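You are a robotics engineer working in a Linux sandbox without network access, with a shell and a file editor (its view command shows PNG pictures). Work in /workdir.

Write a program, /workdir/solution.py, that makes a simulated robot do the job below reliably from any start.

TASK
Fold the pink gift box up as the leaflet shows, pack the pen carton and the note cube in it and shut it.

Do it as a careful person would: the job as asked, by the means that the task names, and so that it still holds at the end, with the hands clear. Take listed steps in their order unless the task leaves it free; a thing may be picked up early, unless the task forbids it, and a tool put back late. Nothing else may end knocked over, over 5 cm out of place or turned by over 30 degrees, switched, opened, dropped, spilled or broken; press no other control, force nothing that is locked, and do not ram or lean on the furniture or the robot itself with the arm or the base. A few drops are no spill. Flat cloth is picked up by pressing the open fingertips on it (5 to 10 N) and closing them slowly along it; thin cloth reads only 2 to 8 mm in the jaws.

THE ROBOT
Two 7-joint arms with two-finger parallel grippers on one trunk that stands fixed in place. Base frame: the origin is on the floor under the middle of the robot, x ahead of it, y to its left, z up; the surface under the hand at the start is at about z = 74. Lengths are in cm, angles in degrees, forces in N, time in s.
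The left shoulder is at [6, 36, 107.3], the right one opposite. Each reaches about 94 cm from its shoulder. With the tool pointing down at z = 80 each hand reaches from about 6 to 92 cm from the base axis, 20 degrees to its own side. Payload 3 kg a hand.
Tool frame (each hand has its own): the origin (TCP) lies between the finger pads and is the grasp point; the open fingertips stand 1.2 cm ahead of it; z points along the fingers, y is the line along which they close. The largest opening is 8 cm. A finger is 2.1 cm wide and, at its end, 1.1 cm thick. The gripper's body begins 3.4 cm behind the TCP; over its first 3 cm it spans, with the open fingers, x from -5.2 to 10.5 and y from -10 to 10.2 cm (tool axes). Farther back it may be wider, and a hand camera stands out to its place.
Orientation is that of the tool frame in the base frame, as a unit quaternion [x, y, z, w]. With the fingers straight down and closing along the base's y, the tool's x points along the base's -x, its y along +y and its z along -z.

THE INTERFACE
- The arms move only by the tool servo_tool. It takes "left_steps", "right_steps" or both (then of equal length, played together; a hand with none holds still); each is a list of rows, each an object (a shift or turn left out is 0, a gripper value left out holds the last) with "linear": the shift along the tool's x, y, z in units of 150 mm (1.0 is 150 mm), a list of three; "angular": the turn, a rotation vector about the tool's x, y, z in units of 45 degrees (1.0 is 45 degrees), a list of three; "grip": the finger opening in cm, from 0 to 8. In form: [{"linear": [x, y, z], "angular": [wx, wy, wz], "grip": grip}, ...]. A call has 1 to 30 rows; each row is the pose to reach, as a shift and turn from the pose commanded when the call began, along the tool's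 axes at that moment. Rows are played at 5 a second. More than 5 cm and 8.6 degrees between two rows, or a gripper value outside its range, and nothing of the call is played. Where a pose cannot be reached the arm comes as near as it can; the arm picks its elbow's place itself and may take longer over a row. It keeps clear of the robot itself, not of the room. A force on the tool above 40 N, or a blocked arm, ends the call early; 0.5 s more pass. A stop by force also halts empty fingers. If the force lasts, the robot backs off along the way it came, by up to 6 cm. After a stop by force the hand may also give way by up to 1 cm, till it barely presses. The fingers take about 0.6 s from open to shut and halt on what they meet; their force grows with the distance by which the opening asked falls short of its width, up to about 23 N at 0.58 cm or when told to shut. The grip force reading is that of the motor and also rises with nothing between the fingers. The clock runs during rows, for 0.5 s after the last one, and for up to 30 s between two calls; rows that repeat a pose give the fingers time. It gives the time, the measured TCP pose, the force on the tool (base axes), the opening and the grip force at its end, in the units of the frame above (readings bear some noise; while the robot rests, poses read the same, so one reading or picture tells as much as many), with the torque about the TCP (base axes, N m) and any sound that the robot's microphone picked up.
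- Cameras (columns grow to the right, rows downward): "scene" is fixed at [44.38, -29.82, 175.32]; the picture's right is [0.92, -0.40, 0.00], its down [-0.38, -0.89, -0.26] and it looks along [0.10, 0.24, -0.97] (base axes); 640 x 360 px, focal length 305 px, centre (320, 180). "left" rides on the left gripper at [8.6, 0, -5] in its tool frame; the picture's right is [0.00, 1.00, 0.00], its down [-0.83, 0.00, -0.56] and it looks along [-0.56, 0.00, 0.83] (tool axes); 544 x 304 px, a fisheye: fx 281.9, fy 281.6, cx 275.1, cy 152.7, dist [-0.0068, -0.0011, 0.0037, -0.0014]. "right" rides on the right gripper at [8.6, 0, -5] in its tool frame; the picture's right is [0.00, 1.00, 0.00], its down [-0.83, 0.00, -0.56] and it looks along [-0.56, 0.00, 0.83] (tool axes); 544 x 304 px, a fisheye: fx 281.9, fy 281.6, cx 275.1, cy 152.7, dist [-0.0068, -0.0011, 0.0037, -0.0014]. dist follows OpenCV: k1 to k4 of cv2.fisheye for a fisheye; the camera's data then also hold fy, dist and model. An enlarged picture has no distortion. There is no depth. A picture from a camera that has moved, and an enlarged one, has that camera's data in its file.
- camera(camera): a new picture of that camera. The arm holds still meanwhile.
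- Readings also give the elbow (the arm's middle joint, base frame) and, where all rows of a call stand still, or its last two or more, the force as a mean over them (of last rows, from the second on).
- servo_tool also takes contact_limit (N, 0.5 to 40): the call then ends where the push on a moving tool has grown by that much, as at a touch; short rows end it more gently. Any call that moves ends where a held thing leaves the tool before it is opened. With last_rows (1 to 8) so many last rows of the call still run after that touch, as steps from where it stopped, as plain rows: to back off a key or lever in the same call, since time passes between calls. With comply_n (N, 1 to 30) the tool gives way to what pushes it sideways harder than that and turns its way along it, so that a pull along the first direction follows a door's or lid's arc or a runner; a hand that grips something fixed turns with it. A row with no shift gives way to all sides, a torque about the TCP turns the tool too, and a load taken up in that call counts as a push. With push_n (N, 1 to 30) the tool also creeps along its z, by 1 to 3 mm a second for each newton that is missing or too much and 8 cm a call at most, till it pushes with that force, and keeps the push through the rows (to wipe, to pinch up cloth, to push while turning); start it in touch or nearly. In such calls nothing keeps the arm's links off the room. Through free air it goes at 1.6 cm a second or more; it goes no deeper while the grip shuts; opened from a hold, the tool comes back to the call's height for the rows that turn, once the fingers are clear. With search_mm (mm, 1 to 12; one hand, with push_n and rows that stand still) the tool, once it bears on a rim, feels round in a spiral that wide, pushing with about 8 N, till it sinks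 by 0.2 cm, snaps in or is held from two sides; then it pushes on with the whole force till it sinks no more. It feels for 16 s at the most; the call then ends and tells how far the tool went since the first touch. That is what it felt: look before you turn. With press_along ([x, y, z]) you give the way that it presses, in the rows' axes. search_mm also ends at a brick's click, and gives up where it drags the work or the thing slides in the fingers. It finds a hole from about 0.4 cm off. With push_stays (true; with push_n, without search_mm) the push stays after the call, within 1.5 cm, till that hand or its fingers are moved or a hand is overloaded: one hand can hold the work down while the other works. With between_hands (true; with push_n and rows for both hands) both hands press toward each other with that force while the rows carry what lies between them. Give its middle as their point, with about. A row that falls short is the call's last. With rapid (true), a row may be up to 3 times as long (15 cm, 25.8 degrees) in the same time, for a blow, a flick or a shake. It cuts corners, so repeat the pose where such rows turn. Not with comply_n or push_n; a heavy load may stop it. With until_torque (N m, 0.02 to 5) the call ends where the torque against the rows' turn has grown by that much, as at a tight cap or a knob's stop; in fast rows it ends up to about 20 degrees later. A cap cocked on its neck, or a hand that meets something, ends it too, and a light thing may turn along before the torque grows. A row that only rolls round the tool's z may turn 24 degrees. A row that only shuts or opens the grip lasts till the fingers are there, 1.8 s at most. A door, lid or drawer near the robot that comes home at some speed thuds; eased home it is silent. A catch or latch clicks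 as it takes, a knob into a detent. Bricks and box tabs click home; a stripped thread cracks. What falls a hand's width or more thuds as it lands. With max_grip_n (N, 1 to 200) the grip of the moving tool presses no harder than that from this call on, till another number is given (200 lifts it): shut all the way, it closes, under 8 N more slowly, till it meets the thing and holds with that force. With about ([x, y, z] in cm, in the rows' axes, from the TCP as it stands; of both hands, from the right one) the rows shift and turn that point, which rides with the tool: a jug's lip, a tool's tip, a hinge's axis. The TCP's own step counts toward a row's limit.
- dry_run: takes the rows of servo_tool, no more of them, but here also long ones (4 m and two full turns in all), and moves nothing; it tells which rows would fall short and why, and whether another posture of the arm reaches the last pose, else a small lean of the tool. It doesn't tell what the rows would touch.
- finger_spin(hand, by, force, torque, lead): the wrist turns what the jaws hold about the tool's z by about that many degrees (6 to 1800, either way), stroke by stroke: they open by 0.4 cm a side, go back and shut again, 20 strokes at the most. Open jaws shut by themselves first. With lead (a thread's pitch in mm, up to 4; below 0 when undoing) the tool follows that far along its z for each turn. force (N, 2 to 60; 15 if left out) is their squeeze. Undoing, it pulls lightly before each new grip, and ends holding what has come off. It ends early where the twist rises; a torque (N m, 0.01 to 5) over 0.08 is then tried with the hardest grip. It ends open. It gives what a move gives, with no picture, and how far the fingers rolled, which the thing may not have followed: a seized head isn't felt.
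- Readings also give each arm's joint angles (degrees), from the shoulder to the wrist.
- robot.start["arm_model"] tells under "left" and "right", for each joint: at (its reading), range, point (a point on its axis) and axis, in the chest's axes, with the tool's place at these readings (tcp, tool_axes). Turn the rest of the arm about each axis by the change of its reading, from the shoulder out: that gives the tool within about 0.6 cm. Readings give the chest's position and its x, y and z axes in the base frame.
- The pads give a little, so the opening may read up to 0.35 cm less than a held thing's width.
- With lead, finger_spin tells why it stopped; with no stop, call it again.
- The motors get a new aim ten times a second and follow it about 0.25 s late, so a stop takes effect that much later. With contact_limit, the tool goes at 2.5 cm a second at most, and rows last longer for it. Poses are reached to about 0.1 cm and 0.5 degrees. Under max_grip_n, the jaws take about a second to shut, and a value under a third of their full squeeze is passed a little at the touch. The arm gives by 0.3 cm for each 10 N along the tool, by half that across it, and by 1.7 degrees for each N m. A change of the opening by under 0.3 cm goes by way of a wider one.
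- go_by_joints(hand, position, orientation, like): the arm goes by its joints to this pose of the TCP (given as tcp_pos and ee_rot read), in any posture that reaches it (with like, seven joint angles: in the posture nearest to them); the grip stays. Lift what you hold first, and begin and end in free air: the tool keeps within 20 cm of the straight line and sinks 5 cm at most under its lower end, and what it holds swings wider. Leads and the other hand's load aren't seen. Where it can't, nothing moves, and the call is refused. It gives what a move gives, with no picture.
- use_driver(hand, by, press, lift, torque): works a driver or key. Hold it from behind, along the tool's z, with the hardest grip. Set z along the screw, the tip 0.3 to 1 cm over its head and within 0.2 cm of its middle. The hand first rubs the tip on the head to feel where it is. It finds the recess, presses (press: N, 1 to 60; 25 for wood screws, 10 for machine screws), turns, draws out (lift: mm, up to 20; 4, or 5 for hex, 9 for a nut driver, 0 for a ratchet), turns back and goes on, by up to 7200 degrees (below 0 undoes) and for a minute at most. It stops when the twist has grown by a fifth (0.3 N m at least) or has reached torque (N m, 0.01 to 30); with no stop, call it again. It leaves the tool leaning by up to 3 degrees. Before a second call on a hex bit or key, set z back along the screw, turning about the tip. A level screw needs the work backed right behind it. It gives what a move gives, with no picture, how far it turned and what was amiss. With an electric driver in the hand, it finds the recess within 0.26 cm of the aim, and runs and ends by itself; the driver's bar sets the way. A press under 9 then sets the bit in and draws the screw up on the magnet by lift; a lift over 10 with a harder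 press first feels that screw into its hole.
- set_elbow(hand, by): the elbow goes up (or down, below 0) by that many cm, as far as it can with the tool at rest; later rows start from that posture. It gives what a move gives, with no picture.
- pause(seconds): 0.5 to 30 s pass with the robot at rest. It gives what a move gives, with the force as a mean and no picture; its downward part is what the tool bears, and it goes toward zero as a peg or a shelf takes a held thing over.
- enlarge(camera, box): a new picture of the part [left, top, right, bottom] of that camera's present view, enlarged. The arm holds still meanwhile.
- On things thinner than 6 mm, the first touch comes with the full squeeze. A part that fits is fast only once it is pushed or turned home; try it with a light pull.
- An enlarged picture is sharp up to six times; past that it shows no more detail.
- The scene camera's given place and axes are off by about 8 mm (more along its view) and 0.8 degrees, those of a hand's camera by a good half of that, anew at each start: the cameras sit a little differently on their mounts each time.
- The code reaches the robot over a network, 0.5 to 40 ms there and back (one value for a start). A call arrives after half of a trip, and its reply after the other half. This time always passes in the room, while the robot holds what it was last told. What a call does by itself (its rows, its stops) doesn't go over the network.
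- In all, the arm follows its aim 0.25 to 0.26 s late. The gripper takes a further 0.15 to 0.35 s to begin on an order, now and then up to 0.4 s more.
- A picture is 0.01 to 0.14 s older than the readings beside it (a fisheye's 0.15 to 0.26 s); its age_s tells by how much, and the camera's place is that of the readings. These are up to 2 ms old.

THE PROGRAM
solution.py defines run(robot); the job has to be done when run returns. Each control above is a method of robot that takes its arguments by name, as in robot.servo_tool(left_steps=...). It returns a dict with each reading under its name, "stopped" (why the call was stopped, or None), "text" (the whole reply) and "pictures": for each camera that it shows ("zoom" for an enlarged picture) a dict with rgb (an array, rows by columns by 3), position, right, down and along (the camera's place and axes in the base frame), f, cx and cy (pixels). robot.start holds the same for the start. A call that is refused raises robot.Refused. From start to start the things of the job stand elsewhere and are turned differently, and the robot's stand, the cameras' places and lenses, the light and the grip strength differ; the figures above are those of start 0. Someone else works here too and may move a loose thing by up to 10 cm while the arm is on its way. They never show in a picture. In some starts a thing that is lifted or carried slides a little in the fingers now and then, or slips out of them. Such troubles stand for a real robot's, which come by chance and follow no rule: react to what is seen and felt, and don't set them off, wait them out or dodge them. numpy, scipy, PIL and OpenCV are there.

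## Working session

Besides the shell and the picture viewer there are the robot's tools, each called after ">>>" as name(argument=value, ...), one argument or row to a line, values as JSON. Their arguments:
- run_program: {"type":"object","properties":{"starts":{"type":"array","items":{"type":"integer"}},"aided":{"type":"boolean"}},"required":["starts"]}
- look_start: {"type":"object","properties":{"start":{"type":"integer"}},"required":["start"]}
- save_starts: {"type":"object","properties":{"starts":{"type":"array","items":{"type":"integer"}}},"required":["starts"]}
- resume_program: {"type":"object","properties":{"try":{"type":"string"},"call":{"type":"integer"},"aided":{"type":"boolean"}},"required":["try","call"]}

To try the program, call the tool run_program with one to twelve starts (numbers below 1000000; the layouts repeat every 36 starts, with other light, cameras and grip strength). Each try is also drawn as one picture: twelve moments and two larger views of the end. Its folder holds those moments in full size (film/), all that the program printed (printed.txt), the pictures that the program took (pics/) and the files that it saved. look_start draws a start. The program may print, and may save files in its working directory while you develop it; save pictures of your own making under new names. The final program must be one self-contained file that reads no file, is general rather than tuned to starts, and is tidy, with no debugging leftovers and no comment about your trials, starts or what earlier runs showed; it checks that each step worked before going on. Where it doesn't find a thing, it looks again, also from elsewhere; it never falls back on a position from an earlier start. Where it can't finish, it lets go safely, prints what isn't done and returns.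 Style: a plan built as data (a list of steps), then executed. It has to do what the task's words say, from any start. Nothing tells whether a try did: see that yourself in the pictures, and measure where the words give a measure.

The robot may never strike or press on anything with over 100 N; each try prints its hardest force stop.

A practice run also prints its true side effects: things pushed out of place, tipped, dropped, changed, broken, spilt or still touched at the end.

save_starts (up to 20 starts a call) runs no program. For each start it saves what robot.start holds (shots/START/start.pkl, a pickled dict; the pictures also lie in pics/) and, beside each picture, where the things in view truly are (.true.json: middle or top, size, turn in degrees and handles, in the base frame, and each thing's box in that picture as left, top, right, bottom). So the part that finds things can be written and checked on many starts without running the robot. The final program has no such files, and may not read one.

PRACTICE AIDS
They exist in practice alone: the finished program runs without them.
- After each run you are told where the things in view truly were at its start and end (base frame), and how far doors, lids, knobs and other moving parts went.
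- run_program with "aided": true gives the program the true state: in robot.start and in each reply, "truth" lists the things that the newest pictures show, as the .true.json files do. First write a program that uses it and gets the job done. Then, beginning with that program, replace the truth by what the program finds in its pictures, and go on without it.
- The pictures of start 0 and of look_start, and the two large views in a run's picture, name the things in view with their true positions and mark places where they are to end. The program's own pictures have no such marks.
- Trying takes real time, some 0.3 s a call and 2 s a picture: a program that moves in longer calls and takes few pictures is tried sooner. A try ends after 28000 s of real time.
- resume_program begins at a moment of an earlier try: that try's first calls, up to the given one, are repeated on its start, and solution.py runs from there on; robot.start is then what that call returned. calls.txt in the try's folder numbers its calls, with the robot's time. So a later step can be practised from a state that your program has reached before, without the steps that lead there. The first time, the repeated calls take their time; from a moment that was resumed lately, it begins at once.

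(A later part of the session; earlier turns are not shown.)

>>> run_program(
  starts=[148,149,150,151,152,153,154,155,156,157,158,159],
)

```text
start 148: the program ran to its end; ended at 770 s after 363 calls; force stops 0; side effects: none; picture: runs/110_start148/film.png
truly, at the start (base frame, cm): pink gift box middle [67.8, 17.1, 74.1], turned 177.0 degrees; pen carton middle [55.9, 41.4, 74.8], turned 96.0 degrees; pink gift box inside top [67.8, 16.7, 74.3], turned 177.0 degrees; note cube middle [50.7, -26.1, 75.2], turned -34.0 degrees; pink gift box tuck flap middle [66.4, -8.1, 74.1], turned to -0.0 degrees (shut 90.0, open 0.0); pink gift box right lid wing middle [56.1, 0.5, 74.1], turned to 0.0 degrees (shut 90.0, open 0.0); pink gift box lid middle [66.8, 0.0, 74.1], turned to -0.0 degrees (shut 90.0, open 0.0); pink gift box right front ear middle [56.2, 26.3, 74.1], turned to -0.0 degrees (shut 90.0, open 0.0); pink gift box front wall middle [68.3, 25.7, 74.1], turned to 0.0 degrees (shut 90.0, open 0.0); pink gift box left lid wing middle [77.5, -0.7, 74.1], turned to 0.0 degrees (shut 90.0, open 0.0); pink gift box back wall middle [67.3, 8.5, 74.1], turned to -0.0 degrees (shut 90.0, open 0.0); pink gift box right back ear middle [55.2, 9.3, 74.1], turned to 0.0 degrees (shut 90.0, open 0.0); pink gift box right outer wall middle [55.2, 17.8, 74.1], turned to -0.0 degrees (shut 90.0, open 0.0); pink gift box right wall top middle [52.1, 18.0, 74.1], turned to 0.0 degrees (shut 90.0, open 0.0); pink gift box right inner wall middle [49.1, 18.2, 74.1], turned to 0.0 degrees (shut 90.0, open 0.0); pink gift box left front ear middle [80.3, 25.0, 74.1], turned to -0.0 degrees (shut 90.0, open 0.0)
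truly, at the end (base frame, cm): pink gift box right wall top middle [54.8, -5.1, 79.7], turned to 80.2 degrees (shut 90.0, open 0.0); pink gift box left wall top middle [54.1, 13.9, 79.7], turned to 81.4 degrees (shut 90.0, open 0.0); pink gift box right outer wall middle [54.8, -5.4, 76.9], turned to 89.6 degrees (shut 90.0, open 0.0); pink gift box left outer wall middle [54.1, 14.3, 76.9], turned to 89.6 degrees (shut 90.0, open 0.0); pink gift box right inner wall middle [54.8, -4.7, 77.1], turned to 99.0 degrees (shut 90.0, open 0.0); pink gift box right lid wing middle [54.7, -4.1, 77.4], turned to 93.6 degrees (shut 90.0, open 0.0); pink gift box left inner wall middle [54.1, 13.6, 77.0], turned to 97.8 degrees (shut 90.0, open 0.0); pink gift box lid middle [54.5, 4.4, 79.4], turned to 90.9 degrees (shut 90.0, open 0.0); header sign middle [63.5, -47.5, 78.8], turned 0.0 degrees; pink gift box front wall middle [48.5, 4.2, 76.9], turned to 89.0 degrees (shut 90.0, open 0.0); pink gift box tuck flap middle [48.8, 4.2, 76.8], turned to 88.6 degrees (shut 90.0, open 0.0); pink gift box back wall middle [60.3, 4.6, 76.9], turned to 91.4 degrees (shut 90.0, open 0.0); sign holder middle [63.5, -47.5, 75.0], turned -90.0 degrees; small bagged notepad middle [53.5, -59.0, 78.4], turned -90.0 degrees; small bagged notepad middle [57.5, -59.0, 78.4], turned -90.0 degrees; square bagged notepad middle [61.5, -59.0, 79.6], turned -90.0 degrees
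truly, parts that move: pink gift box tuck flap turns from 90 (shut) to 0 (open) degrees: -0 at the start, -0 to 114.7 on the way, 88.6 at the end; pink gift box right lid wing turns from 90 (shut) to 0 (open) degrees: 0 at the start, 0 to 172 on the way, 93.6 at the end; pink gift box lid turns from 90 (shut) to 0 (open) degrees: -0 at the start, -71.1 to 90.9 on the way, 90.9 at the end; pink gift box right front ear turns from 90 (shut) to 0 (open) degrees: -0 at the start, -8.8 to 136 on the way, 89.5 at the end; pink gift box front wall turns from 90 (shut) to 0 (open) degrees: 0 at the start, 0 to 140.4 on the way, 89 at the end; pink gift box left lid wing turns from 90 (shut) to 0 (open) degrees: 0 at the start, 0 to 172 on the way, 94.7 at the end; pink gift box back wall turns from 90 (shut) to 0 (open) degrees: -0 at the start, -0 to 137.2 on the way, 91.4 at the end; pink gift box right back ear turns from 90 (shut) to 0 (open) degrees: 0 at the start, -4.1 to 133.8 on the way, 89.5 at the end
The box is folded, packed and shut.

start 149: the program ran to its end; ended at 752 s after 348 calls; force stops 0; side effects: none; picture: runs/110_start149/film.png
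truly, at the start (base frame, cm): pink gift box middle [56.3, 9.7, 74.1], turned -176.0 degrees; pen carton middle [65.9, 33.7, 74.8], turned 30.0 degrees; pink gift box inside top [56.3, 9.3, 74.3], turned -176.0 degrees; note cube middle [45.6, -22.1, 75.2], turned -42.0 degrees; pink gift box tuck flap middle [58.0, -15.5, 74.1], turned to -0.0 degrees (shut 90.0, open 0.0); pink gift box lid middle [57.4, -7.4, 74.1], turned to -0.0 degrees (shut 90.0, open 0.0); pink gift box right front ear middle [43.7, 17.4, 74.1], turned to -0.0 degrees (shut 90.0, open 0.0); pink gift box right lid wing middle [46.8, -8.3, 74.1], turned to 0.0 degrees (shut 90.0, open 0.0); pink gift box front wall middle [55.7, 18.3, 74.1], turned to 0.0 degrees (shut 90.0, open 0.0); pink gift box left lid wing middle [68.1, -6.8, 74.1], turned to 0.0 degrees (shut 90.0, open 0.0); pink gift box back wall middle [56.9, 1.1, 74.1], turned to -0.0 degrees (shut 90.0, open 0.0); header sign middle [58.5, -47.5, 78.8], turned 0.0 degrees; pink gift box right back ear middle [44.8, 0.4, 74.1], turned to 0.0 degrees (shut 90.0, open 0.0); pink gift box right outer wall middle [43.7, 8.9, 74.1], turned to -0.0 degrees (shut 90.0, open 0.0); pink gift box right wall top middle [40.7, 8.7, 74.1], turned to -0.0 degrees (shut 90.0, open 0.0); pink gift box left front ear middle [67.8, 19.0, 74.1], turned to -0.0 degrees (shut 90.0, open 0.0)
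truly, at the end (base frame, cm): pink gift box left wall top middle [54.2, 14.1, 79.7], turned to 81.0 degrees (shut 90.0, open 0.0); pink gift box right wall top middle [54.1, -4.9, 79.7], turned to 80.8 degrees (shut 90.0, open 0.0); pink gift box left outer wall middle [54.2, 14.4, 76.9], turned to 89.6 degrees (shut 90.0, open 0.0); pink gift box right outer wall middle [54.1, -5.3, 76.9], turned to 89.6 degrees (shut 90.0, open 0.0); pink gift box left inner wall middle [54.2, 13.7, 77.1], turned to 98.2 degrees (shut 90.0, open 0.0); pink gift box right inner wall middle [54.1, -4.6, 77.1], turned to 98.4 degrees (shut 90.0, open 0.0); pink gift box right lid wing middle [54.1, -4.0, 77.4], turned to 93.9 degrees (shut 90.0, open 0.0); pink gift box lid middle [54.2, 4.6, 79.4], turned to 90.9 degrees (shut 90.0, open 0.0); header sign middle [58.5, -47.5, 78.8], turned 0.0 degrees; pink gift box front wall middle [48.2, 4.6, 76.9], turned to 89.0 degrees (shut 90.0, open 0.0); pink gift box tuck flap middle [48.5, 4.6, 76.8], turned to 88.6 degrees (shut 90.0, open 0.0); sign holder middle [58.5, -47.5, 75.0], turned -90.0 degrees; pink gift box back wall middle [60.0, 4.5, 76.9], turned to 91.4 degrees (shut 90.0, open 0.0); small bagged notepad middle [48.5, -59.0, 78.4], turned -90.0 degrees; square bagged notepad middle [56.5, -59.0, 79.6], turned -90.0 degrees; small bagged notepad middle [52.5, -59.0, 78.4], turned -90.0 degrees
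truly, parts that move: pink gift box tuck flap turns from 90 (shut) to 0 (open) degrees: -0 at the start, -0 to 116.4 on the way, 88.6 at the end; pink gift box lid turns from 90 (shut) to 0 (open) degrees: -0 at the start, -70.6 to 90.9 on the way, 90.9 at the end; pink gift box right front ear turns from 90 (shut) to 0 (open) degrees: -0 at the start, -7.9 to 139.1 on the way, 89.5 at the end; pink gift box right lid wing turns from 90 (shut) to 0 (open) degrees: 0 at the start, 0 to 172 on the way, 93.9 at the end; pink gift box front wall turns from 90 (shut) to 0 (open) degrees: 0 at the start, 0 to 140 on the way, 89 at the end; pink gift box left lid wing turns from 90 (shut) to 0 (open) degrees: 0 at the start, 0 to 172 on the way, 94.7 at the end; pink gift box back wall turns from 90 (shut) to 0 (open) degrees: -0 at the start, -0 to 137.1 on the way, 91.4 at the end; pink gift box right back ear turns from 90 (shut) to 0 (open) degrees: 0 at the start, -3.8 to 134.6 on the way, 89.5 at the end
The box is folded, packed and shut.

start 150: the program ran to its end; ended at 786 s after 373 calls; force stops 0; side effects: none; picture: runs/110_start150/film.png
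truly, at the start (base frame, cm): pink gift box middle [59.6, 8.4, 74.1], turned -146.0 degrees; pen carton middle [57.2, 38.4, 74.8], turned -153.0 degrees; pink gift box inside top [59.8, 8.1, 74.3], turned -146.0 degrees; note cube middle [48.2, -17.0, 75.2], turned -139.0 degrees; pink gift box left front ear middle [64.8, 22.3, 74.1], turned to -0.0 degrees (shut 90.0, open 0.0); pink gift box front wall middle [54.7, 15.6, 74.1], turned to 0.0 degrees (shut 90.0, open 0.0); pink gift box right lid wing middle [60.4, -11.9, 74.1], turned to 0.0 degrees (shut 90.0, open 0.0); pink gift box tuck flap middle [73.8, -12.5, 74.1], turned to -0.0 degrees (shut 90.0, open 0.0); pink gift box lid middle [69.2, -5.8, 74.1], turned to -0.0 degrees (shut 90.0, open 0.0); pink gift box left outer wall middle [70.0, 15.5, 74.1], turned to -0.0 degrees (shut 90.0, open 0.0); pink gift box back wall middle [64.4, 1.3, 74.1], turned to -0.0 degrees (shut 90.0, open 0.0); pink gift box right back ear middle [54.4, -5.4, 74.1], turned to 0.0 degrees (shut 90.0, open 0.0); pink gift box left wall top middle [72.5, 17.2, 74.1], turned to 0.0 degrees (shut 90.0, open 0.0); pink gift box left inner wall middle [75.0, 18.9, 74.1], turned to 0.0 degrees (shut 90.0, open 0.0); pink gift box right front ear middle [44.8, 8.7, 74.1], turned to -0.0 degrees (shut 90.0, open 0.0); pink gift box left lid wing middle [78.1, 0.1, 74.1], turned to 0.0 degrees (shut 90.0, open 0.0)
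truly, at the end (base frame, cm): pink gift box left wall top middle [54.2, 14.2, 79.7], turned to 81.0 degrees (shut 90.0, open 0.0); pink gift box right wall top middle [54.4, -4.9, 79.7], turned to 80.8 degrees (shut 90.0, open 0.0); pink gift box left outer wall middle [54.2, 14.5, 76.9], turned to 89.6 degrees (shut 90.0, open 0.0); pink gift box right outer wall middle [54.4, -5.2, 76.9], turned to 89.6 degrees (shut 90.0, open 0.0); pink gift box left inner wall middle [54.2, 13.8, 77.1], turned to 98.1 degrees (shut 90.0, open 0.0); pink gift box right inner wall middle [54.4, -4.5, 77.1], turned to 98.4 degrees (shut 90.0, open 0.0); pink gift box right lid wing middle [54.5, -3.9, 77.4], turned to 94.7 degrees (shut 90.0, open 0.0); header sign middle [58.5, -47.5, 78.8], turned 0.0 degrees; pink gift box lid middle [54.4, 4.6, 79.4], turned to 92.3 degrees (shut 90.0, open 0.0); pink gift box front wall middle [48.3, 4.6, 76.9], turned to 88.6 degrees (shut 90.0, open 0.0); pink gift box tuck flap middle [48.7, 4.6, 76.8], turned to 87.1 degrees (shut 90.0, open 0.0); sign holder middle [58.5, -47.5, 75.0], turned -90.0 degrees; pink gift box back wall middle [60.2, 4.7, 76.9], turned to 90.0 degrees (shut 90.0, open 0.0); square bagged notepad middle [56.5, -59.0, 79.6], turned -90.0 degrees; small bagged notepad middle [48.5, -59.0, 78.4], turned -90.0 degrees; small bagged notepad middle [52.5, -59.0, 78.4], turned -90.0 degrees
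truly, parts that move: pink gift box left front ear turns from 90 (shut) to 0 (open) degrees: -0 at the start, -6.7 to 119.7 on the way, 89.5 at the end; pink gift box front wall turns from 90 (shut) to 0 (open) degrees: 0 at the start, 0 to 139.1 on the way, 88.6 at the end; pink gift box right lid wing turns from 90 (shut) to 0 (open) degrees: 0 at the start, 0 to 172 on the way, 94.7 at the end; pink gift box tuck flap turns from 90 (shut) to 0 (open) degrees: -0 at the start, -0 to 114.8 on the way, 87.1 at the end; pink gift box lid turns from 90 (shut) to 0 (open) degrees: -0 at the start, -71.3 to 92.4 on the way, 92.3 at the end; pink gift box left outer wall turns from 90 (shut) to 0 (open) degrees: -0 at the start, -0 to 90.1 on the way, 89.6 at the end; pink gift box back wall turns from 90 (shut) to 0 (open) degrees: -0 at the start, -0 to 137.2 on the way, 90 at the end; pink gift box right back ear turns from 90 (shut) to 0 (open) degrees: 0 at the start, -4 to 133.9 on the way, 89.5 at the end
The box is folded, packed and shut.

start 151: the program ran to its end; ended at 736 s after 344 calls; force stops 0; side effects: none; picture: runs/110_start151/film.png
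truly, at the start (base frame, cm): pink gift box middle [54.7, 10.8, 74.1], turned -103.0 degrees; pen carton middle [62.6, 46.2, 74.8], turned -105.0 degrees; pink gift box inside top [55.1, 10.7, 74.3], turned -103.0 degrees; note cube middle [47.0, -18.4, 75.2], turned 5.0 degrees; pink gift box right front ear middle [43.7, 0.8, 74.1], turned to -0.0 degrees (shut 90.0, open 0.0); pink gift box left inner wall middle [58.8, 29.0, 74.1], turned to 0.0 degrees (shut 90.0, open 0.0); pink gift box right inner wall middle [50.6, -7.5, 74.1], turned to 0.0 degrees (shut 90.0, open 0.0); pink gift box right wall top middle [51.3, -4.6, 74.1], turned to 0.0 degrees (shut 90.0, open 0.0); pink gift box left wall top middle [58.1, 26.1, 74.1], turned to 0.0 degrees (shut 90.0, open 0.0); pink gift box right outer wall middle [51.9, -1.5, 74.1], turned to -0.0 degrees (shut 90.0, open 0.0); pink gift box left outer wall middle [57.5, 23.0, 74.1], turned to -0.0 degrees (shut 90.0, open 0.0); pink gift box left front ear middle [49.0, 24.4, 74.1], turned to -0.0 degrees (shut 90.0, open 0.0); pink gift box left back ear middle [65.7, 20.7, 74.1], turned to 0.0 degrees (shut 90.0, open 0.0); pink gift box front wall middle [46.3, 12.6, 74.1], turned to 0.0 degrees (shut 90.0, open 0.0); pink gift box right back ear middle [60.4, -2.9, 74.1], turned to 0.0 degrees (shut 90.0, open 0.0); pink gift box left lid wing middle [73.9, 17.4, 74.1], turned to 0.0 degrees (shut 90.0, open 0.0)
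truly, at the end (base frame, cm): pink gift box left wall top middle [53.8, 18.6, 79.7], turned to 80.6 degrees (shut 90.0, open 0.0); pink gift box right wall top middle [53.8, -0.4, 79.7], turned to 81.2 degrees (shut 90.0, open 0.0); pink gift box left outer wall middle [53.8, 19.0, 76.9], turned to 89.6 degrees (shut 90.0, open 0.0); pink gift box right outer wall middle [53.8, -0.7, 76.9], turned to 89.6 degrees (shut 90.0, open 0.0); pink gift box left inner wall middle [53.8, 18.3, 77.1], turned to 98.6 degrees (shut 90.0, open 0.0); pink gift box right inner wall middle [53.8, 0.0, 77.1], turned to 98.0 degrees (shut 90.0, open 0.0); pink gift box right lid wing middle [53.9, 0.6, 77.4], turned to 94.1 degrees (shut 90.0, open 0.0); header sign middle [58.5, -42.5, 78.8], turned 0.0 degrees; pink gift box lid middle [53.9, 9.1, 79.4], turned to 92.3 degrees (shut 90.0, open 0.0); pink gift box front wall middle [47.9, 9.1, 76.9], turned to 90.2 degrees (shut 90.0, open 0.0); pink gift box tuck flap middle [48.2, 9.1, 76.8], turned to 87.1 degrees (shut 90.0, open 0.0); sign holder middle [58.5, -42.5, 75.0], turned -90.0 degrees; pink gift box back wall middle [59.7, 9.1, 76.9], turned to 90.0 degrees (shut 90.0, open 0.0); small bagged notepad middle [48.5, -54.0, 78.4], turned -90.0 degrees; square bagged notepad middle [56.5, -54.0, 79.6], turned -90.0 degrees; small bagged notepad middle [52.5, -54.0, 78.4], turned -90.0 degrees
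truly, parts that move: pink gift box right front ear turns from 90 (shut) to 0 (open) degrees: -0 at the start, -6.9 to 139.5 on the way, 89.5 at the end; pink gift box left inner wall turns from 90 (shut) to 0 (open) degrees: 0 at the start, 0 to 109.9 on the way, 98.6 at the end; pink gift box right inner wall turns from 90 (shut) to 0 (open) degrees: 0 at the start, 0 to 108.8 on the way, 98 at the end; pink gift box right wall top turns from 90 (shut) to 0 (open) degrees: 0 at the start, -0.2 to 99 on the way, 81.2 at the end; pink gift box left wall top turns from 90 (shut) to 0 (open) degrees: 0 at the start, -0.1 to 98.6 on the way, 80.6 at the end; pink gift box right outer wall turns from 90 (shut) to 0 (open) degrees: -0 at the start, -0 to 90.4 on the way, 89.6 at the end; pink gift box left outer wall turns from 90 (shut) to 0 (open) degrees: -0 at the start, -0 to 90.5 on the way, 89.6 at the end; pink gift box left front ear turns from 90 (shut) to 0 (open) degrees: -0 at the start, -6.9 to 117.2 on the way, 89.5 at the end
The box is folded, packed and shut.

start 152: the program ran to its end; ended at 718 s after 329 calls; force stops 0; side effects: none; picture: runs/110_start152/film.png
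truly, at the start (base frame, cm): pink gift box middle [44.5, 6.1, 74.1], turned -93.0 degrees; pen carton middle [66.5, 27.7, 74.8], turned -132.0 degrees; pink gift box inside top [44.9, 6.1, 74.3], turned -93.0 degrees; note cube middle [40.2, -30.6, 75.2], turned 105.0 degrees; pink gift box left back ear middle [53.6, 17.8, 74.1], turned to 0.0 degrees (shut 90.0, open 0.0); pink gift box left lid wing middle [62.3, 15.9, 74.1], turned to 0.0 degrees (shut 90.0, open 0.0); pink gift box left inner wall middle [45.5, 24.8, 74.1], turned to 0.0 degrees (shut 90.0, open 0.0); pink gift box left wall top middle [45.3, 21.8, 74.1], turned to 0.0 degrees (shut 90.0, open 0.0); pink gift box left outer wall middle [45.2, 18.7, 74.1], turned to -0.0 degrees (shut 90.0, open 0.0); pink gift box back wall middle [53.2, 5.7, 74.1], turned to -0.0 degrees (shut 90.0, open 0.0); pink gift box lid middle [61.7, 5.3, 74.1], turned to -0.0 degrees (shut 90.0, open 0.0); pink gift box left front ear middle [36.6, 18.6, 74.1], turned to -0.0 degrees (shut 90.0, open 0.0); pink gift box right inner wall middle [43.6, -12.6, 74.1], turned to 0.0 degrees (shut 90.0, open 0.0); pink gift box right back ear middle [52.4, -6.4, 74.1], turned to 0.0 degrees (shut 90.0, open 0.0); pink gift box right wall top middle [43.7, -9.6, 74.1], turned to 0.0 degrees (shut 90.0, open 0.0); pink gift box right lid wing middle [61.3, -5.5, 74.1], turned to 0.0 degrees (shut 90.0, open 0.0)
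truly, at the end (base frame, cm): pink gift box left wall top middle [51.0, 9.4, 79.7], turned to 80.8 degrees (shut 90.0, open 0.0); pink gift box right wall top middle [51.2, -9.6, 79.7], turned to 80.8 degrees (shut 90.0, open 0.0); pink gift box left outer wall middle [51.0, 9.7, 76.9], turned to 89.6 degrees (shut 90.0, open 0.0); pink gift box right outer wall middle [51.2, -10.0, 76.9], turned to 89.6 degrees (shut 90.0, open 0.0); pink gift box left inner wall middle [51.0, 9.0, 77.1], turned to 98.4 degrees (shut 90.0, open 0.0); pink gift box right inner wall middle [51.2, -9.3, 77.1], turned to 98.4 degrees (shut 90.0, open 0.0); pink gift box right lid wing middle [51.3, -8.6, 77.4], turned to 95.2 degrees (shut 90.0, open 0.0); pink gift box lid middle [51.3, -0.1, 79.4], turned to 92.0 degrees (shut 90.0, open 0.0); pink gift box front wall middle [45.2, -0.2, 76.9], turned to 90.2 degrees (shut 90.0, open 0.0); pink gift box tuck flap middle [45.5, -0.2, 76.8], turned to 87.5 degrees (shut 90.0, open 0.0); pink gift box back wall middle [57.0, -0.1, 76.9], turned to 90.3 degrees (shut 90.0, open 0.0); header sign middle [53.5, -57.5, 78.8], turned 0.0 degrees; sign holder middle [53.5, -57.5, 75.0], turned -90.0 degrees; hook ticket middle [65.6, 55.0, 77.0], turned -90.0 degrees; hook ticket middle [69.2, 55.0, 77.0], turned -90.0 degrees; crayon box middle [54.1, 63.5, 79.7], turned -84.0 degrees
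truly, parts that move: pink gift box left back ear turns from 90 (shut) to 0 (open) degrees: 0 at the start, -1.2 to 107.9 on the way, 89.5 at the end; pink gift box left lid wing turns from 90 (shut) to 0 (open) degrees: 0 at the start, 0 to 172 on the way, 94.9 at the end; pink gift box left inner wall turns from 90 (shut) to 0 (open) degrees: 0 at the start, 0 to 110 on the way, 98.4 at the end; pink gift box left wall top turns from 90 (shut) to 0 (open) degrees: 0 at the start, 0 to 98.3 on the way, 80.8 at the end; pink gift box left outer wall turns from 90 (shut) to 0 (open) degrees: -0 at the start, -0 to 90 on the way, 89.6 at the end; pink gift box back wall turns from 90 (shut) to 0 (open) degrees: -0 at the start, -0 to 137.2 on the way, 90.3 at the end; pink gift box lid turns from 90 (shut) to 0 (open) degrees: -0 at the start, -70.5 to 92 on the way, 92 at the end; pink gift box left front ear turns from 90 (shut) to 0 (open) degrees: -0 at the start, -7.7 to 119.5 on the way, 89.5 at the end
The box is folded, packed and shut.

start 153: the program ran to its end; ended at 736 s after 342 calls; force stops 0; side effects: none; picture: runs/110_start153/film.png
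truly, at the start (base frame, cm): pink gift box middle [49.8, 5.7, 74.1], turned -97.0 degrees; pen carton middle [47.7, 36.9, 74.8], turned 135.0 degrees; pink gift box inside top [50.2, 5.6, 74.3], turned -97.0 degrees; note cube middle [42.0, -29.0, 75.2], turned 71.0 degrees; pink gift box right inner wall middle [47.4, -12.9, 74.1], turned to 0.0 degrees (shut 90.0, open 0.0); pink gift box left inner wall middle [52.2, 24.2, 74.1], turned to 0.0 degrees (shut 90.0, open 0.0); pink gift box right wall top middle [47.8, -9.9, 74.1], turned to 0.0 degrees (shut 90.0, open 0.0); pink gift box left wall top middle [51.8, 21.2, 74.1], turned to 0.0 degrees (shut 90.0, open 0.0); pink gift box left outer wall middle [51.4, 18.2, 74.1], turned to -0.0 degrees (shut 90.0, open 0.0); pink gift box right outer wall middle [48.2, -6.8, 74.1], turned to -0.0 degrees (shut 90.0, open 0.0); pink gift box right back ear middle [56.7, -7.4, 74.1], turned to 0.0 degrees (shut 90.0, open 0.0); pink gift box left front ear middle [42.9, 18.8, 74.1], turned to -0.0 degrees (shut 90.0, open 0.0); pink gift box left back ear middle [59.8, 16.6, 74.1], turned to 0.0 degrees (shut 90.0, open 0.0); pink gift box right front ear middle [39.8, -5.2, 74.1], turned to -0.0 degrees (shut 90.0, open 0.0); pink gift box right lid wing middle [65.6, -7.2, 74.1], turned to 0.0 degrees (shut 90.0, open 0.0); pink gift box left lid wing middle [68.4, 14.1, 74.1], turned to 0.0 degrees (shut 90.0, open 0.0)
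truly, at the end (base frame, cm): pink gift box left wall top middle [52.2, 9.6, 79.7], turned to 81.6 degrees (shut 90.0, open 0.0); pink gift box right wall top middle [52.4, -9.5, 79.7], turned to 81.0 degrees (shut 90.0, open 0.0); pink gift box left outer wall middle [52.2, 9.9, 76.9], turned to 89.5 degrees (shut 90.0, open 0.0); pink gift box right outer wall middle [52.4, -9.8, 76.9], turned to 89.6 degrees (shut 90.0, open 0.0); pink gift box left inner wall middle [52.3, 9.2, 77.0], turned to 97.5 degrees (shut 90.0, open 0.0); pink gift box right inner wall middle [52.4, -9.1, 77.1], turned to 98.2 degrees (shut 90.0, open 0.0); pink gift box right lid wing middle [52.4, -8.4, 77.4], turned to 95.7 degrees (shut 90.0, open 0.0); header sign middle [53.5, -52.5, 78.8], turned 0.0 degrees; pink gift box lid middle [52.4, 0.1, 79.4], turned to 91.8 degrees (shut 90.0, open 0.0); pink gift box front wall middle [46.4, 0.0, 76.9], turned to 88.8 degrees (shut 90.0, open 0.0); pink gift box tuck flap middle [46.7, 0.0, 76.8], turned to 87.6 degrees (shut 90.0, open 0.0); sign holder middle [53.5, -52.5, 75.0], turned -90.0 degrees; pink gift box back wall middle [58.2, 0.1, 76.9], turned to 90.5 degrees (shut 90.0, open 0.0); square bagged notepad middle [51.5, -64.0, 79.6], turned -90.0 degrees; small bagged notepad middle [47.5, -64.0, 78.4], turned -90.0 degrees; square bagged notepad middle [55.5, -64.0, 79.6], turned -90.0 degrees
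truly, parts that move: pink gift box right inner wall turns from 90 (shut) to 0 (open) degrees: 0 at the start, 0 to 107.7 on the way, 98.2 at the end; pink gift box left inner wall turns from 90 (shut) to 0 (open) degrees: 0 at the start, 0 to 108.8 on the way, 97.5 at the end; pink gift box right wall top turns from 90 (shut) to 0 (open) degrees: 0 at the start, -0.3 to 99 on the way, 81 at the end; pink gift box left wall top turns from 90 (shut) to 0 (open) degrees: 0 at the start, 0 to 98.6 on the way, 81.6 at the end; pink gift box left outer wall turns from 90 (shut) to 0 (open) degrees: -0 at the start, -0 to 90 on the way, 89.5 at the end; pink gift box right outer wall turns from 90 (shut) to 0 (open) degrees: -0 at the start, -0.1 to 90.4 on the way, 89.6 at the end; pink gift box right back ear turns from 90 (shut) to 0 (open) degrees: 0 at the start, -3.9 to 135.8 on the way, 89.5 at the end; pink gift box left front ear turns from 90 (shut) to 0 (open) degrees: -0 at the start, -8.1 to 120.6 on the way, 89.5 at the end
The box is folded, packed and shut.

start 154: the program ran to its end; ended at 736 s after 345 calls; force stops 0; side effects: none; picture: runs/110_start154/film.png
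truly, at the start (base frame, cm): pink gift box middle [51.7, 0.5, 74.1], turned -125.0 degrees; pen carton middle [61.9, 36.9, 74.8], turned 61.0 degrees; pink gift box inside top [52.0, 0.3, 74.3], turned -125.0 degrees; note cube middle [46.0, -26.1, 75.2], turned -48.0 degrees; pink gift box right lid wing middle [59.5, -18.2, 74.1], turned to 0.0 degrees (shut 90.0, open 0.0); pink gift box left front ear middle [51.7, 15.3, 74.1], turned to -0.0 degrees (shut 90.0, open 0.0); pink gift box left inner wall middle [62.5, 15.8, 74.1], turned to 0.0 degrees (shut 90.0, open 0.0); pink gift box left wall top middle [60.8, 13.3, 74.1], turned to 0.0 degrees (shut 90.0, open 0.0); pink gift box tuck flap middle [72.2, -14.1, 74.1], turned to -0.0 degrees (shut 90.0, open 0.0); pink gift box left outer wall middle [59.0, 10.8, 74.1], turned to -0.0 degrees (shut 90.0, open 0.0); pink gift box right back ear middle [51.6, -14.3, 74.1], turned to 0.0 degrees (shut 90.0, open 0.0); pink gift box lid middle [65.6, -9.4, 74.1], turned to -0.0 degrees (shut 90.0, open 0.0); pink gift box back wall middle [58.7, -4.5, 74.1], turned to -0.0 degrees (shut 90.0, open 0.0); pink gift box front wall middle [44.6, 5.5, 74.1], turned to 0.0 degrees (shut 90.0, open 0.0); pink gift box left back ear middle [65.6, 5.4, 74.1], turned to 0.0 degrees (shut 90.0, open 0.0); pink gift box right outer wall middle [44.3, -9.8, 74.1], turned to -0.0 degrees (shut 90.0, open 0.0)
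truly, at the end (base frame, cm): pink gift box left wall top middle [52.7, 9.7, 79.7], turned to 81.3 degrees (shut 90.0, open 0.0); pink gift box right wall top middle [52.6, -9.3, 79.7], turned to 80.8 degrees (shut 90.0, open 0.0); pink gift box left outer wall middle [52.7, 10.0, 76.9], turned to 89.6 degrees (shut 90.0, open 0.0); pink gift box right outer wall middle [52.6, -9.7, 76.9], turned to 89.6 degrees (shut 90.0, open 0.0); pink gift box left inner wall middle [52.7, 9.3, 77.0], turned to 97.8 degrees (shut 90.0, open 0.0); pink gift box right inner wall middle [52.6, -9.0, 77.1], turned to 98.4 degrees (shut 90.0, open 0.0); pink gift box right lid wing middle [52.6, -8.3, 77.4], turned to 95.6 degrees (shut 90.0, open 0.0); pink gift box lid middle [52.7, 0.2, 79.4], turned to 91.0 degrees (shut 90.0, open 0.0); pink gift box front wall middle [46.7, 0.2, 76.9], turned to 89.2 degrees (shut 90.0, open 0.0); pink gift box back wall middle [58.5, 0.1, 76.9], turned to 91.3 degrees (shut 90.0, open 0.0); header sign middle [53.5, -57.5, 78.8], turned 0.0 degrees; hook ticket middle [65.6, 55.0, 77.0], turned -90.0 degrees; sign holder middle [53.5, -57.5, 75.0], turned -90.0 degrees; hook ticket middle [69.2, 55.0, 77.0], turned -90.0 degrees; crayon box middle [54.1, 63.5, 79.7], turned -84.0 degrees; ticket holder middle [69.1, 55.0, 74.9], turned -90.0 degrees
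truly, parts that move: pink gift box right lid wing turns from 90 (shut) to 0 (open) degrees: 0 at the start, 0 to 172 on the way, 95.6 at the end; pink gift box left front ear turns from 90 (shut) to 0 (open) degrees: -0 at the start, -6.9 to 125.3 on the way, 89.5 at the end; pink gift box left inner wall turns from 90 (shut) to 0 (open) degrees: 0 at the start, 0 to 111.1 on the way, 97.8 at the end; pink gift box left wall top turns from 90 (shut) to 0 (open) degrees: 0 at the start, -0.1 to 98.6 on the way, 81.3 at the end; pink gift box tuck flap turns from 90 (shut) to 0 (open) degrees: -0 at the start, -0 to 110.8 on the way, 88.5 at the end; pink gift box left outer wall turns from 90 (shut) to 0 (open) degrees: -0 at the start, -0 to 90.4 on the way, 89.6 at the end; pink gift box right back ear turns from 90 (shut) to 0 (open) degrees: 0 at the start, -3.9 to 135.1 on the way, 89.5 at the end; pink gift box lid turns from 90 (shut) to 0 (open) degrees: -0 at the start, -70.9 to 91 on the way, 91 at the end
The box is folded, packed and shut.

start 155: the program ran to its end; ended at 729 s after 339 calls; force stops 0; side effects: none; picture: runs/110_start155/film.png
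truly, at the start (base frame, cm): pink gift box middle [55.0, -5.7, 74.1], turned -97.0 degrees; pen carton middle [57.6, 25.3, 74.8], turned 177.0 degrees; pink gift box inside top [55.4, -5.8, 74.3], turned -97.0 degrees; note cube middle [66.1, -30.0, 75.2], turned 160.0 degrees; pink gift box right inner wall middle [52.7, -24.3, 74.1], turned to 0.0 degrees (shut 90.0, open 0.0); pink gift box right wall top middle [53.1, -21.3, 74.1], turned to 0.0 degrees (shut 90.0, open 0.0); pink gift box right back ear middle [62.0, -18.7, 74.1], turned to 0.0 degrees (shut 90.0, open 0.0); pink gift box right outer wall middle [53.4, -18.2, 74.1], turned to -0.0 degrees (shut 90.0, open 0.0); pink gift box left inner wall middle [57.2, 12.9, 74.1], turned to 0.0 degrees (shut 90.0, open 0.0); header sign middle [58.5, -52.5, 78.8], turned 0.0 degrees; pink gift box right lid wing middle [70.8, -18.4, 74.1], turned to 0.0 degrees (shut 90.0, open 0.0); pink gift box left wall top middle [56.9, 9.9, 74.1], turned to 0.0 degrees (shut 90.0, open 0.0); pink gift box left front ear middle [48.0, 7.3, 74.1], turned to -0.0 degrees (shut 90.0, open 0.0); pink gift box right front ear middle [45.0, -16.7, 74.1], turned to -0.0 degrees (shut 90.0, open 0.0); pink gift box left outer wall middle [56.5, 6.8, 74.1], turned to -0.0 degrees (shut 90.0, open 0.0); sign holder middle [58.5, -52.5, 75.0], turned -90.0 degrees
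truly, at the end (base frame, cm): pink gift box right wall top middle [54.0, -9.8, 79.7], turned to 81.1 degrees (shut 90.0, open 0.0); pink gift box left wall top middle [54.2, 9.2, 79.7], turned to 82.0 degrees (shut 90.0, open 0.0); pink gift box right outer wall middle [54.0, -10.2, 76.9], turned to 89.6 degrees (shut 90.0, open 0.0); pink gift box left outer wall middle [54.2, 9.5, 76.9], turned to 89.5 degrees (shut 90.0, open 0.0); pink gift box right inner wall middle [54.0, -9.5, 77.1], turned to 98.0 degrees (shut 90.0, open 0.0); pink gift box right lid wing middle [53.9, -8.8, 77.4], turned to 95.1 degrees (shut 90.0, open 0.0); pink gift box left inner wall middle [54.2, 8.8, 77.0], turned to 97.2 degrees (shut 90.0, open 0.0); pink gift box lid middle [54.1, -0.3, 79.4], turned to 90.9 degrees (shut 90.0, open 0.0); header sign middle [58.5, -52.5, 78.8], turned 0.0 degrees; pink gift box front wall middle [48.2, -0.2, 76.9], turned to 89.0 degrees (shut 90.0, open 0.0); pink gift box back wall middle [59.9, -0.4, 76.9], turned to 91.4 degrees (shut 90.0, open 0.0); sign holder middle [58.5, -52.5, 75.0], turned -90.0 degrees; small bagged notepad middle [48.5, -64.0, 78.4], turned -90.0 degrees; square bagged notepad middle [56.5, -64.0, 79.6], turned -90.0 degrees; small bagged notepad middle [52.5, -64.0, 78.4], turned -90.0 degrees; square bagged notepad middle [60.5, -64.0, 79.6], turned -90.0 degrees
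truly, parts that move: pink gift box right inner wall turns from 90 (shut) to 0 (open) degrees: 0 at the start, 0 to 108.8 on the way, 98 at the end; pink gift box right wall top turns from 90 (shut) to 0 (open) degrees: 0 at the start, -0.3 to 99 on the way, 81.1 at the end; pink gift box right back ear turns from 90 (shut) to 0 (open) degrees: 0 at the start, -4 to 136.7 on the way, 89.5 at the end; pink gift box right outer wall turns from 90 (shut) to 0 (open) degrees: -0 at the start, -0 to 90.4 on the way, 89.6 at the end; pink gift box left inner wall turns from 90 (shut) to 0 (open) degrees: 0 at the start, 0 to 109.3 on the way, 97.2 at the end; pink gift box right lid wing turns from 90 (shut) to 0 (open) degrees: 0 at the start, 0 to 172 on the way, 95.1 at the end; pink gift box left wall top turns from 90 (shut) to 0 (open) degrees: 0 at the start, 0 to 98.7 on the way, 82 at the end; pink gift box left front ear turns from 90 (shut) to 0 (open) degrees: -0 at the start, -6.8 to 113.1 on the way, 89.5 at the end
The box is folded, packed and shut.

start 156: the program ran to its end; ended at 702 s after 326 calls; force stops 0; side effects: none; picture: runs/110_start156/film.png
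truly, at the start (base frame, cm): pink gift box middle [58.7, 15.3, 74.1], turned -85.0 degrees; pen carton middle [61.6, 46.7, 74.8], turned -111.0 degrees; pink gift box inside top [59.1, 15.3, 74.3], turned -85.0 degrees; note cube middle [74.3, -12.8, 75.2], turned 143.0 degrees; pink gift box left front ear middle [49.2, 26.5, 74.1], turned to -0.0 degrees (shut 90.0, open 0.0); pink gift box left inner wall middle [57.0, 33.9, 74.1], turned to 0.0 degrees (shut 90.0, open 0.0); pink gift box left wall top middle [57.3, 30.9, 74.1], turned to 0.0 degrees (shut 90.0, open 0.0); pink gift box right inner wall middle [60.4, -3.4, 74.1], turned to 0.0 degrees (shut 90.0, open 0.0); pink gift box left outer wall middle [57.6, 27.8, 74.1], turned to -0.0 degrees (shut 90.0, open 0.0); pink gift box right wall top middle [60.2, -0.4, 74.1], turned to 0.0 degrees (shut 90.0, open 0.0); pink gift box right front ear middle [51.4, 2.5, 74.1], turned to -0.0 degrees (shut 90.0, open 0.0); pink gift box right outer wall middle [59.9, 2.7, 74.1], turned to -0.0 degrees (shut 90.0, open 0.0); pink gift box right back ear middle [68.3, 4.0, 74.1], turned to 0.0 degrees (shut 90.0, open 0.0); pink gift box left back ear middle [66.1, 28.1, 74.1], turned to 0.0 degrees (shut 90.0, open 0.0); pink gift box front wall middle [50.2, 14.5, 74.1], turned to 0.0 degrees (shut 90.0, open 0.0); header sign middle [63.5, -42.5, 78.8], turned 0.0 degrees
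truly, at the end (base frame, cm): pink gift box right wall top middle [54.2, -1.0, 79.7], turned to 80.1 degrees (shut 90.0, open 0.0); pink gift box left wall top middle [54.1, 18.0, 79.7], turned to 80.9 degrees (shut 90.0, open 0.0); pink gift box right outer wall middle [54.2, -1.3, 76.9], turned to 89.6 degrees (shut 90.0, open 0.0); pink gift box left outer wall middle [54.1, 18.4, 76.9], turned to 89.6 degrees (shut 90.0, open 0.0); pink gift box right inner wall middle [54.2, -0.6, 77.1], turned to 99.0 degrees (shut 90.0, open 0.0); pink gift box right lid wing middle [54.1, 0.0, 77.4], turned to 95.5 degrees (shut 90.0, open 0.0); pink gift box left inner wall middle [54.1, 17.7, 77.1], turned to 98.2 degrees (shut 90.0, open 0.0); pink gift box lid middle [54.2, 8.5, 79.4], turned to 90.9 degrees (shut 90.0, open 0.0); header sign middle [63.5, -42.5, 78.8], turned 0.0 degrees; pink gift box front wall middle [48.2, 8.5, 76.9], turned to 89.0 degrees (shut 90.0, open 0.0); pink gift box back wall middle [60.0, 8.5, 76.9], turned to 91.4 degrees (shut 90.0, open 0.0); sign holder middle [63.5, -42.5, 75.0], turned -90.0 degrees; small bagged notepad middle [53.5, -54.0, 78.4], turned -90.0 degrees; small bagged notepad middle [57.5, -54.0, 78.4], turned -90.0 degrees; square bagged notepad middle [61.5, -54.0, 79.6], turned -90.0 degrees; square bagged notepad middle [65.5, -54.0, 79.6], turned -90.0 degrees
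truly, parts that move: pink gift box left front ear turns from 90 (shut) to 0 (open) degrees: -0 at the start, -8.8 to 116.3 on the way, 89.5 at the end; pink gift box left inner wall turns from 90 (shut) to 0 (open) degrees: 0 at the start, 0 to 108.7 on the way, 98.2 at the end; pink gift box left wall top turns from 90 (shut) to 0 (open) degrees: 0 at the start, 0 to 98.4 on the way, 80.9 at the end; pink gift box right inner wall turns from 90 (shut) to 0 (open) degrees: 0 at the start, 0 to 110.1 on the way, 99 at the end; pink gift box left outer wall turns from 90 (shut) to 0 (open) degrees: -0 at the start, -0 to 90.2 on the way, 89.6 at the end; pink gift box right wall top turns from 90 (shut) to 0 (open) degrees: 0 at the start, -0.3 to 98.2 on the way, 80.1 at the end; pink gift box right front ear turns from 90 (shut) to 0 (open) degrees: -0 at the start, -8.8 to 142.2 on the way, 89.5 at the end; pink gift box right outer wall turns from 90 (shut) to 0 (open) degrees: -0 at the start, -0 to 90.3 on the way, 89.6 at the end
The box is folded, packed and shut.

start 157: the program ran to its end; ended at 724 s after 340 calls; force stops 0; side effects: none; picture: runs/110_start157/film.png
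truly, at the start (base frame, cm): pink gift box middle [56.1, 6.7, 74.1], turned -79.0 degrees; pen carton middle [70.1, 36.8, 74.8], turned 115.0 degrees; pink gift box inside top [56.4, 6.8, 74.3], turned -79.0 degrees; note cube middle [57.2, -26.5, 75.2], turned -35.0 degrees; pink gift box left inner wall middle [52.5, 25.1, 74.1], turned to 0.0 degrees (shut 90.0, open 0.0); pink gift box left wall top middle [53.0, 22.1, 74.1], turned to 0.0 degrees (shut 90.0, open 0.0); pink gift box left outer wall middle [53.6, 19.1, 74.1], turned to -0.0 degrees (shut 90.0, open 0.0); pink gift box left back ear middle [62.1, 20.2, 74.1], turned to 0.0 degrees (shut 90.0, open 0.0); pink gift box left front ear middle [45.4, 17.0, 74.1], turned to -0.0 degrees (shut 90.0, open 0.0); pink gift box right inner wall middle [59.6, -11.6, 74.1], turned to 0.0 degrees (shut 90.0, open 0.0); pink gift box right wall top middle [59.1, -8.7, 74.1], turned to 0.0 degrees (shut 90.0, open 0.0); pink gift box left lid wing middle [71.0, 20.6, 74.1], turned to 0.0 degrees (shut 90.0, open 0.0); pink gift box right outer wall middle [58.5, -5.6, 74.1], turned to -0.0 degrees (shut 90.0, open 0.0); pink gift box right back ear middle [66.7, -3.5, 74.1], turned to 0.0 degrees (shut 90.0, open 0.0); pink gift box back wall middle [64.6, 8.4, 74.1], turned to -0.0 degrees (shut 90.0, open 0.0); pink gift box front wall middle [47.6, 5.1, 74.1], turned to 0.0 degrees (shut 90.0, open 0.0)
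truly, at the end (base frame, cm): pink gift box right wall top middle [54.3, -9.8, 79.7], turned to 81.3 degrees (shut 90.0, open 0.0); pink gift box left wall top middle [54.4, 9.2, 79.7], turned to 81.0 degrees (shut 90.0, open 0.0); pink gift box right outer wall middle [54.3, -10.1, 76.9], turned to 89.6 degrees (shut 90.0, open 0.0); pink gift box left outer wall middle [54.4, 9.6, 76.9], turned to 89.6 degrees (shut 90.0, open 0.0); pink gift box right inner wall middle [54.3, -9.4, 77.1], turned to 97.9 degrees (shut 90.0, open 0.0); pink gift box right lid wing middle [54.3, -8.8, 77.4], turned to 94.7 degrees (shut 90.0, open 0.0); pink gift box left inner wall middle [54.4, 8.9, 77.1], turned to 98.1 degrees (shut 90.0, open 0.0); pink gift box lid middle [54.4, -0.3, 79.4], turned to 91.0 degrees (shut 90.0, open 0.0); header sign middle [58.5, -52.5, 78.8], turned 0.0 degrees; pink gift box front wall middle [48.4, -0.2, 76.9], turned to 89.1 degrees (shut 90.0, open 0.0); sign holder middle [58.5, -52.5, 75.0], turned -90.0 degrees; pink gift box back wall middle [60.2, -0.3, 76.9], turned to 91.3 degrees (shut 90.0, open 0.0); small bagged notepad middle [48.5, -64.0, 78.4], turned -90.0 degrees; square bagged notepad middle [56.5, -64.0, 79.6], turned -90.0 degrees; small bagged notepad middle [52.5, -64.0, 78.4], turned -90.0 degrees; square bagged notepad middle [60.5, -64.0, 79.6], turned -90.0 degrees
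truly, parts that move: pink gift box left inner wall turns from 90 (shut) to 0 (open) degrees: 0 at the start, 0 to 100.1 on the way, 98.1 at the end; pink gift box left wall top turns from 90 (shut) to 0 (open) degrees: 0 at the start, 0 to 98.7 on the way, 81 at the end; pink gift box left outer wall turns from 90 (shut) to 0 (open) degrees: -0 at the start, -0 to 90.4 on the way, 89.6 at the end; pink gift box left back ear turns from 90 (shut) to 0 (open) degrees: 0 at the start, -1.1 to 107.9 on the way, 89.5 at the end; pink gift box left front ear turns from 90 (shut) to 0 (open) degrees: -0 at the start, -8.7 to 123.3 on the way, 89.5 at the end; pink gift box right inner wall turns from 90 (shut) to 0 (open) degrees: 0 at the start, 0 to 107.5 on the way, 97.9 at the end; pink gift box right wall top turns from 90 (shut) to 0 (open) degrees: 0 at the start, -0.3 to 99 on the way, 81.3 at the end; pink gift box left lid wing turns from 90 (shut) to 0 (open) degrees: 0 at the start, 0 to 172 on the way, 94.9 at the end
The box is folded, packed and shut.

start 158: the program ran to its end; ended at 733 s after 332 calls; force stops 0; side effects: none; picture: runs/110_start158/film.png
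truly, at the start (base frame, cm): pink gift box middle [47.5, 0.1, 74.1], turned -84.0 degrees; pen carton middle [59.0, 25.3, 74.8], turned 1.0 degrees; pink gift box inside top [47.9, 0.1, 74.3], turned -84.0 degrees; note cube middle [49.9, -31.0, 75.2], turned 36.0 degrees; pink gift box right inner wall middle [49.4, -18.6, 74.1], turned to 0.0 degrees (shut 90.0, open 0.0); pink gift box right wall top middle [49.1, -15.5, 74.1], turned to 0.0 degrees (shut 90.0, open 0.0); pink gift box right outer wall middle [48.8, -12.5, 74.1], turned to -0.0 degrees (shut 90.0, open 0.0); pink gift box right back ear middle [57.2, -11.1, 74.1], turned to 0.0 degrees (shut 90.0, open 0.0); pink gift box right front ear middle [40.2, -12.8, 74.1], turned to -0.0 degrees (shut 90.0, open 0.0); pink gift box right lid wing middle [65.8, -8.9, 74.1], turned to 0.0 degrees (shut 90.0, open 0.0); pink gift box back wall middle [56.2, 0.9, 74.1], turned to -0.0 degrees (shut 90.0, open 0.0); pink gift box front wall middle [38.9, -0.8, 74.1], turned to 0.0 degrees (shut 90.0, open 0.0); pink gift box left lid wing middle [63.7, 12.4, 74.1], turned to 0.0 degrees (shut 90.0, open 0.0); pink gift box left back ear middle [54.8, 12.9, 74.1], turned to 0.0 degrees (shut 90.0, open 0.0); pink gift box lid middle [64.6, 1.8, 74.1], turned to -0.0 degrees (shut 90.0, open 0.0); pink gift box left inner wall middle [45.7, 18.7, 74.1], turned to 0.0 degrees (shut 90.0, open 0.0)
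truly, at the end (base frame, cm): pink gift box right wall top middle [52.0, -9.7, 79.7], turned to 80.4 degrees (shut 90.0, open 0.0); pink gift box left wall top middle [52.1, 9.3, 79.7], turned to 81.6 degrees (shut 90.0, open 0.0); pink gift box right outer wall middle [52.0, -10.1, 76.9], turned to 89.6 degrees (shut 90.0, open 0.0); pink gift box left outer wall middle [52.1, 9.6, 76.9], turned to 89.5 degrees (shut 90.0, open 0.0); pink gift box right inner wall middle [52.0, -9.4, 77.1], turned to 98.7 degrees (shut 90.0, open 0.0); pink gift box left inner wall middle [52.1, 8.9, 77.0], turned to 97.6 degrees (shut 90.0, open 0.0); pink gift box right lid wing middle [52.2, -8.8, 77.4], turned to 95.0 degrees (shut 90.0, open 0.0); pink gift box lid middle [52.3, -0.2, 79.4], turned to 92.8 degrees (shut 90.0, open 0.0); pink gift box front wall middle [46.2, -0.2, 76.9], turned to 89.7 degrees (shut 90.0, open 0.0); pink gift box tuck flap middle [46.5, -0.2, 76.8], turned to 86.5 degrees (shut 90.0, open 0.0); pink gift box back wall middle [58.0, -0.2, 76.9], turned to 89.5 degrees (shut 90.0, open 0.0); header sign middle [53.5, -57.5, 78.8], turned 0.0 degrees; sign holder middle [53.5, -57.5, 75.0], turned -90.0 degrees; hook ticket middle [65.6, 55.0, 77.0], turned -90.0 degrees; hook ticket middle [69.2, 55.0, 77.0], turned -90.0 degrees; crayon box middle [54.1, 63.5, 79.7], turned -84.0 degrees
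truly, parts that move: pink gift box right inner wall turns from 90 (shut) to 0 (open) degrees: 0 at the start, 0 to 110.3 on the way, 98.7 at the end; pink gift box right wall top turns from 90 (shut) to 0 (open) degrees: 0 at the start, -0.3 to 99.1 on the way, 80.4 at the end; pink gift box right outer wall turns from 90 (shut) to 0 (open) degrees: -0 at the start, -0 to 90.4 on the way, 89.6 at the end; pink gift box right back ear turns from 90 (shut) to 0 (open) degrees: 0 at the start, -3.8 to 134.8 on the way, 89.5 at the end; pink gift box right front ear turns from 90 (shut) to 0 (open) degrees: -0 at the start, -8.5 to 141.3 on the way, 89.5 at the end; pink gift box right lid wing turns from 90 (shut) to 0 (open) degrees: 0 at the start, 0 to 172 on the way, 95 at the end; pink gift box back wall turns from 90 (shut) to 0 (open) degrees: -0 at the start, -0 to 137.1 on the way, 89.5 at the end; pink gift box front wall turns from 90 (shut) to 0 (open) degrees: 0 at the start, 0 to 140.2 on the way, 89.7 at the end
The box is folded, packed and shut.

start 159: the program ran to its end; ended at 732 s after 348 calls; force stops 0; side effects: none; picture: runs/110_start159/film.png
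truly, at the start (base frame, cm): pink gift box middle [54.7, 2.2, 74.1], turned -70.0 degrees; pen carton middle [52.6, 32.2, 74.8], turned 158.0 degrees; pink gift box inside top [55.1, 2.4, 74.3], turned -70.0 degrees; note cube middle [43.8, -20.5, 75.2], turned 89.0 degrees; pink gift box left inner wall middle [48.2, 19.8, 74.1], turned to 0.0 degrees (shut 90.0, open 0.0); pink gift box left wall top middle [49.3, 16.9, 74.1], turned to 0.0 degrees (shut 90.0, open 0.0); pink gift box left outer wall middle [50.4, 14.1, 74.1], turned to -0.0 degrees (shut 90.0, open 0.0); pink gift box right inner wall middle [61.3, -15.3, 74.1], turned to 0.0 degrees (shut 90.0, open 0.0); pink gift box right wall top middle [60.2, -12.5, 74.1], turned to 0.0 degrees (shut 90.0, open 0.0); pink gift box left back ear middle [58.5, 16.5, 74.1], turned to 0.0 degrees (shut 90.0, open 0.0); pink gift box right front ear middle [51.0, -12.1, 74.1], turned to -0.0 degrees (shut 90.0, open 0.0); pink gift box right outer wall middle [59.1, -9.6, 74.1], turned to -0.0 degrees (shut 90.0, open 0.0); pink gift box left front ear middle [42.6, 10.6, 74.1], turned to -0.0 degrees (shut 90.0, open 0.0); pink gift box right back ear middle [66.9, -6.1, 74.1], turned to 0.0 degrees (shut 90.0, open 0.0); pink gift box left lid wing middle [67.2, 18.3, 74.1], turned to 0.0 degrees (shut 90.0, open 0.0); pink gift box front wall middle [46.7, -0.8, 74.1], turned to 0.0 degrees (shut 90.0, open 0.0)
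truly, at the end (base frame, cm): pink gift box right wall top middle [54.2, -9.7, 79.7], turned to 80.7 degrees (shut 90.0, open 0.0); pink gift box left wall top middle [54.2, 9.3, 79.7], turned to 81.4 degrees (shut 90.0, open 0.0); pink gift box right outer wall middle [54.2, -10.0, 76.9], turned to 89.6 degrees (shut 90.0, open 0.0); pink gift box right inner wall middle [54.2, -9.3, 77.1], turned to 98.5 degrees (shut 90.0, open 0.0); pink gift box right lid wing middle [54.3, -8.7, 77.4], turned to 95.1 degrees (shut 90.0, open 0.0); pink gift box left outer wall middle [54.2, 9.7, 76.9], turned to 89.6 degrees (shut 90.0, open 0.0); pink gift box left inner wall middle [54.2, 9.0, 77.0], turned to 97.8 degrees (shut 90.0, open 0.0); pink gift box lid middle [54.4, -0.2, 79.4], turned to 92.7 degrees (shut 90.0, open 0.0); header sign middle [58.5, -52.5, 78.8], turned 0.0 degrees; pink gift box front wall middle [48.3, -0.2, 76.9], turned to 90.5 degrees (shut 90.0, open 0.0); pink gift box tuck flap middle [48.6, -0.2, 76.8], turned to 86.6 degrees (shut 90.0, open 0.0); sign holder middle [58.5, -52.5, 75.0], turned -90.0 degrees; pink gift box back wall middle [60.1, -0.2, 76.9], turned to 89.6 degrees (shut 90.0, open 0.0); square bagged notepad middle [56.5, -64.0, 79.6], turned -90.0 degrees; small bagged notepad middle [48.5, -64.0, 78.4], turned -90.0 degrees; small bagged notepad middle [52.5, -64.0, 78.4], turned -90.0 degrees
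truly, parts that move: pink gift box left inner wall turns from 90 (shut) to 0 (open) degrees: 0 at the start, 0 to 109.7 on the way, 97.8 at the end; pink gift box left wall top turns from 90 (shut) to 0 (open) degrees: 0 at the start, 0 to 98.2 on the way, 81.4 at the end; pink gift box left outer wall turns from 90 (shut) to 0 (open) degrees: -0 at the start, -0 to 90 on the way, 89.6 at the end; pink gift box right inner wall turns from 90 (shut) to 0 (open) degrees: 0 at the start, 0 to 108.2 on the way, 98.5 at the end; pink gift box right wall top turns from 90 (shut) to 0 (open) degrees: 0 at the start, -0.3 to 99.4 on the way, 80.7 at the end; pink gift box left back ear turns from 90 (shut) to 0 (open) degrees: 0 at the start, -1.1 to 107.3 on the way, 89.5 at the end; pink gift box right front ear turns from 90 (shut) to 0 (open) degrees: -0 at the start, -6.7 to 141.5 on the way, 89.5 at the end; pink gift box right outer wall turns from 90 (shut) to 0 (open) degrees: -0 at the start, -0 to 90.4 on the way, 89.6 at the end
The box is folded, packed and shut.
```

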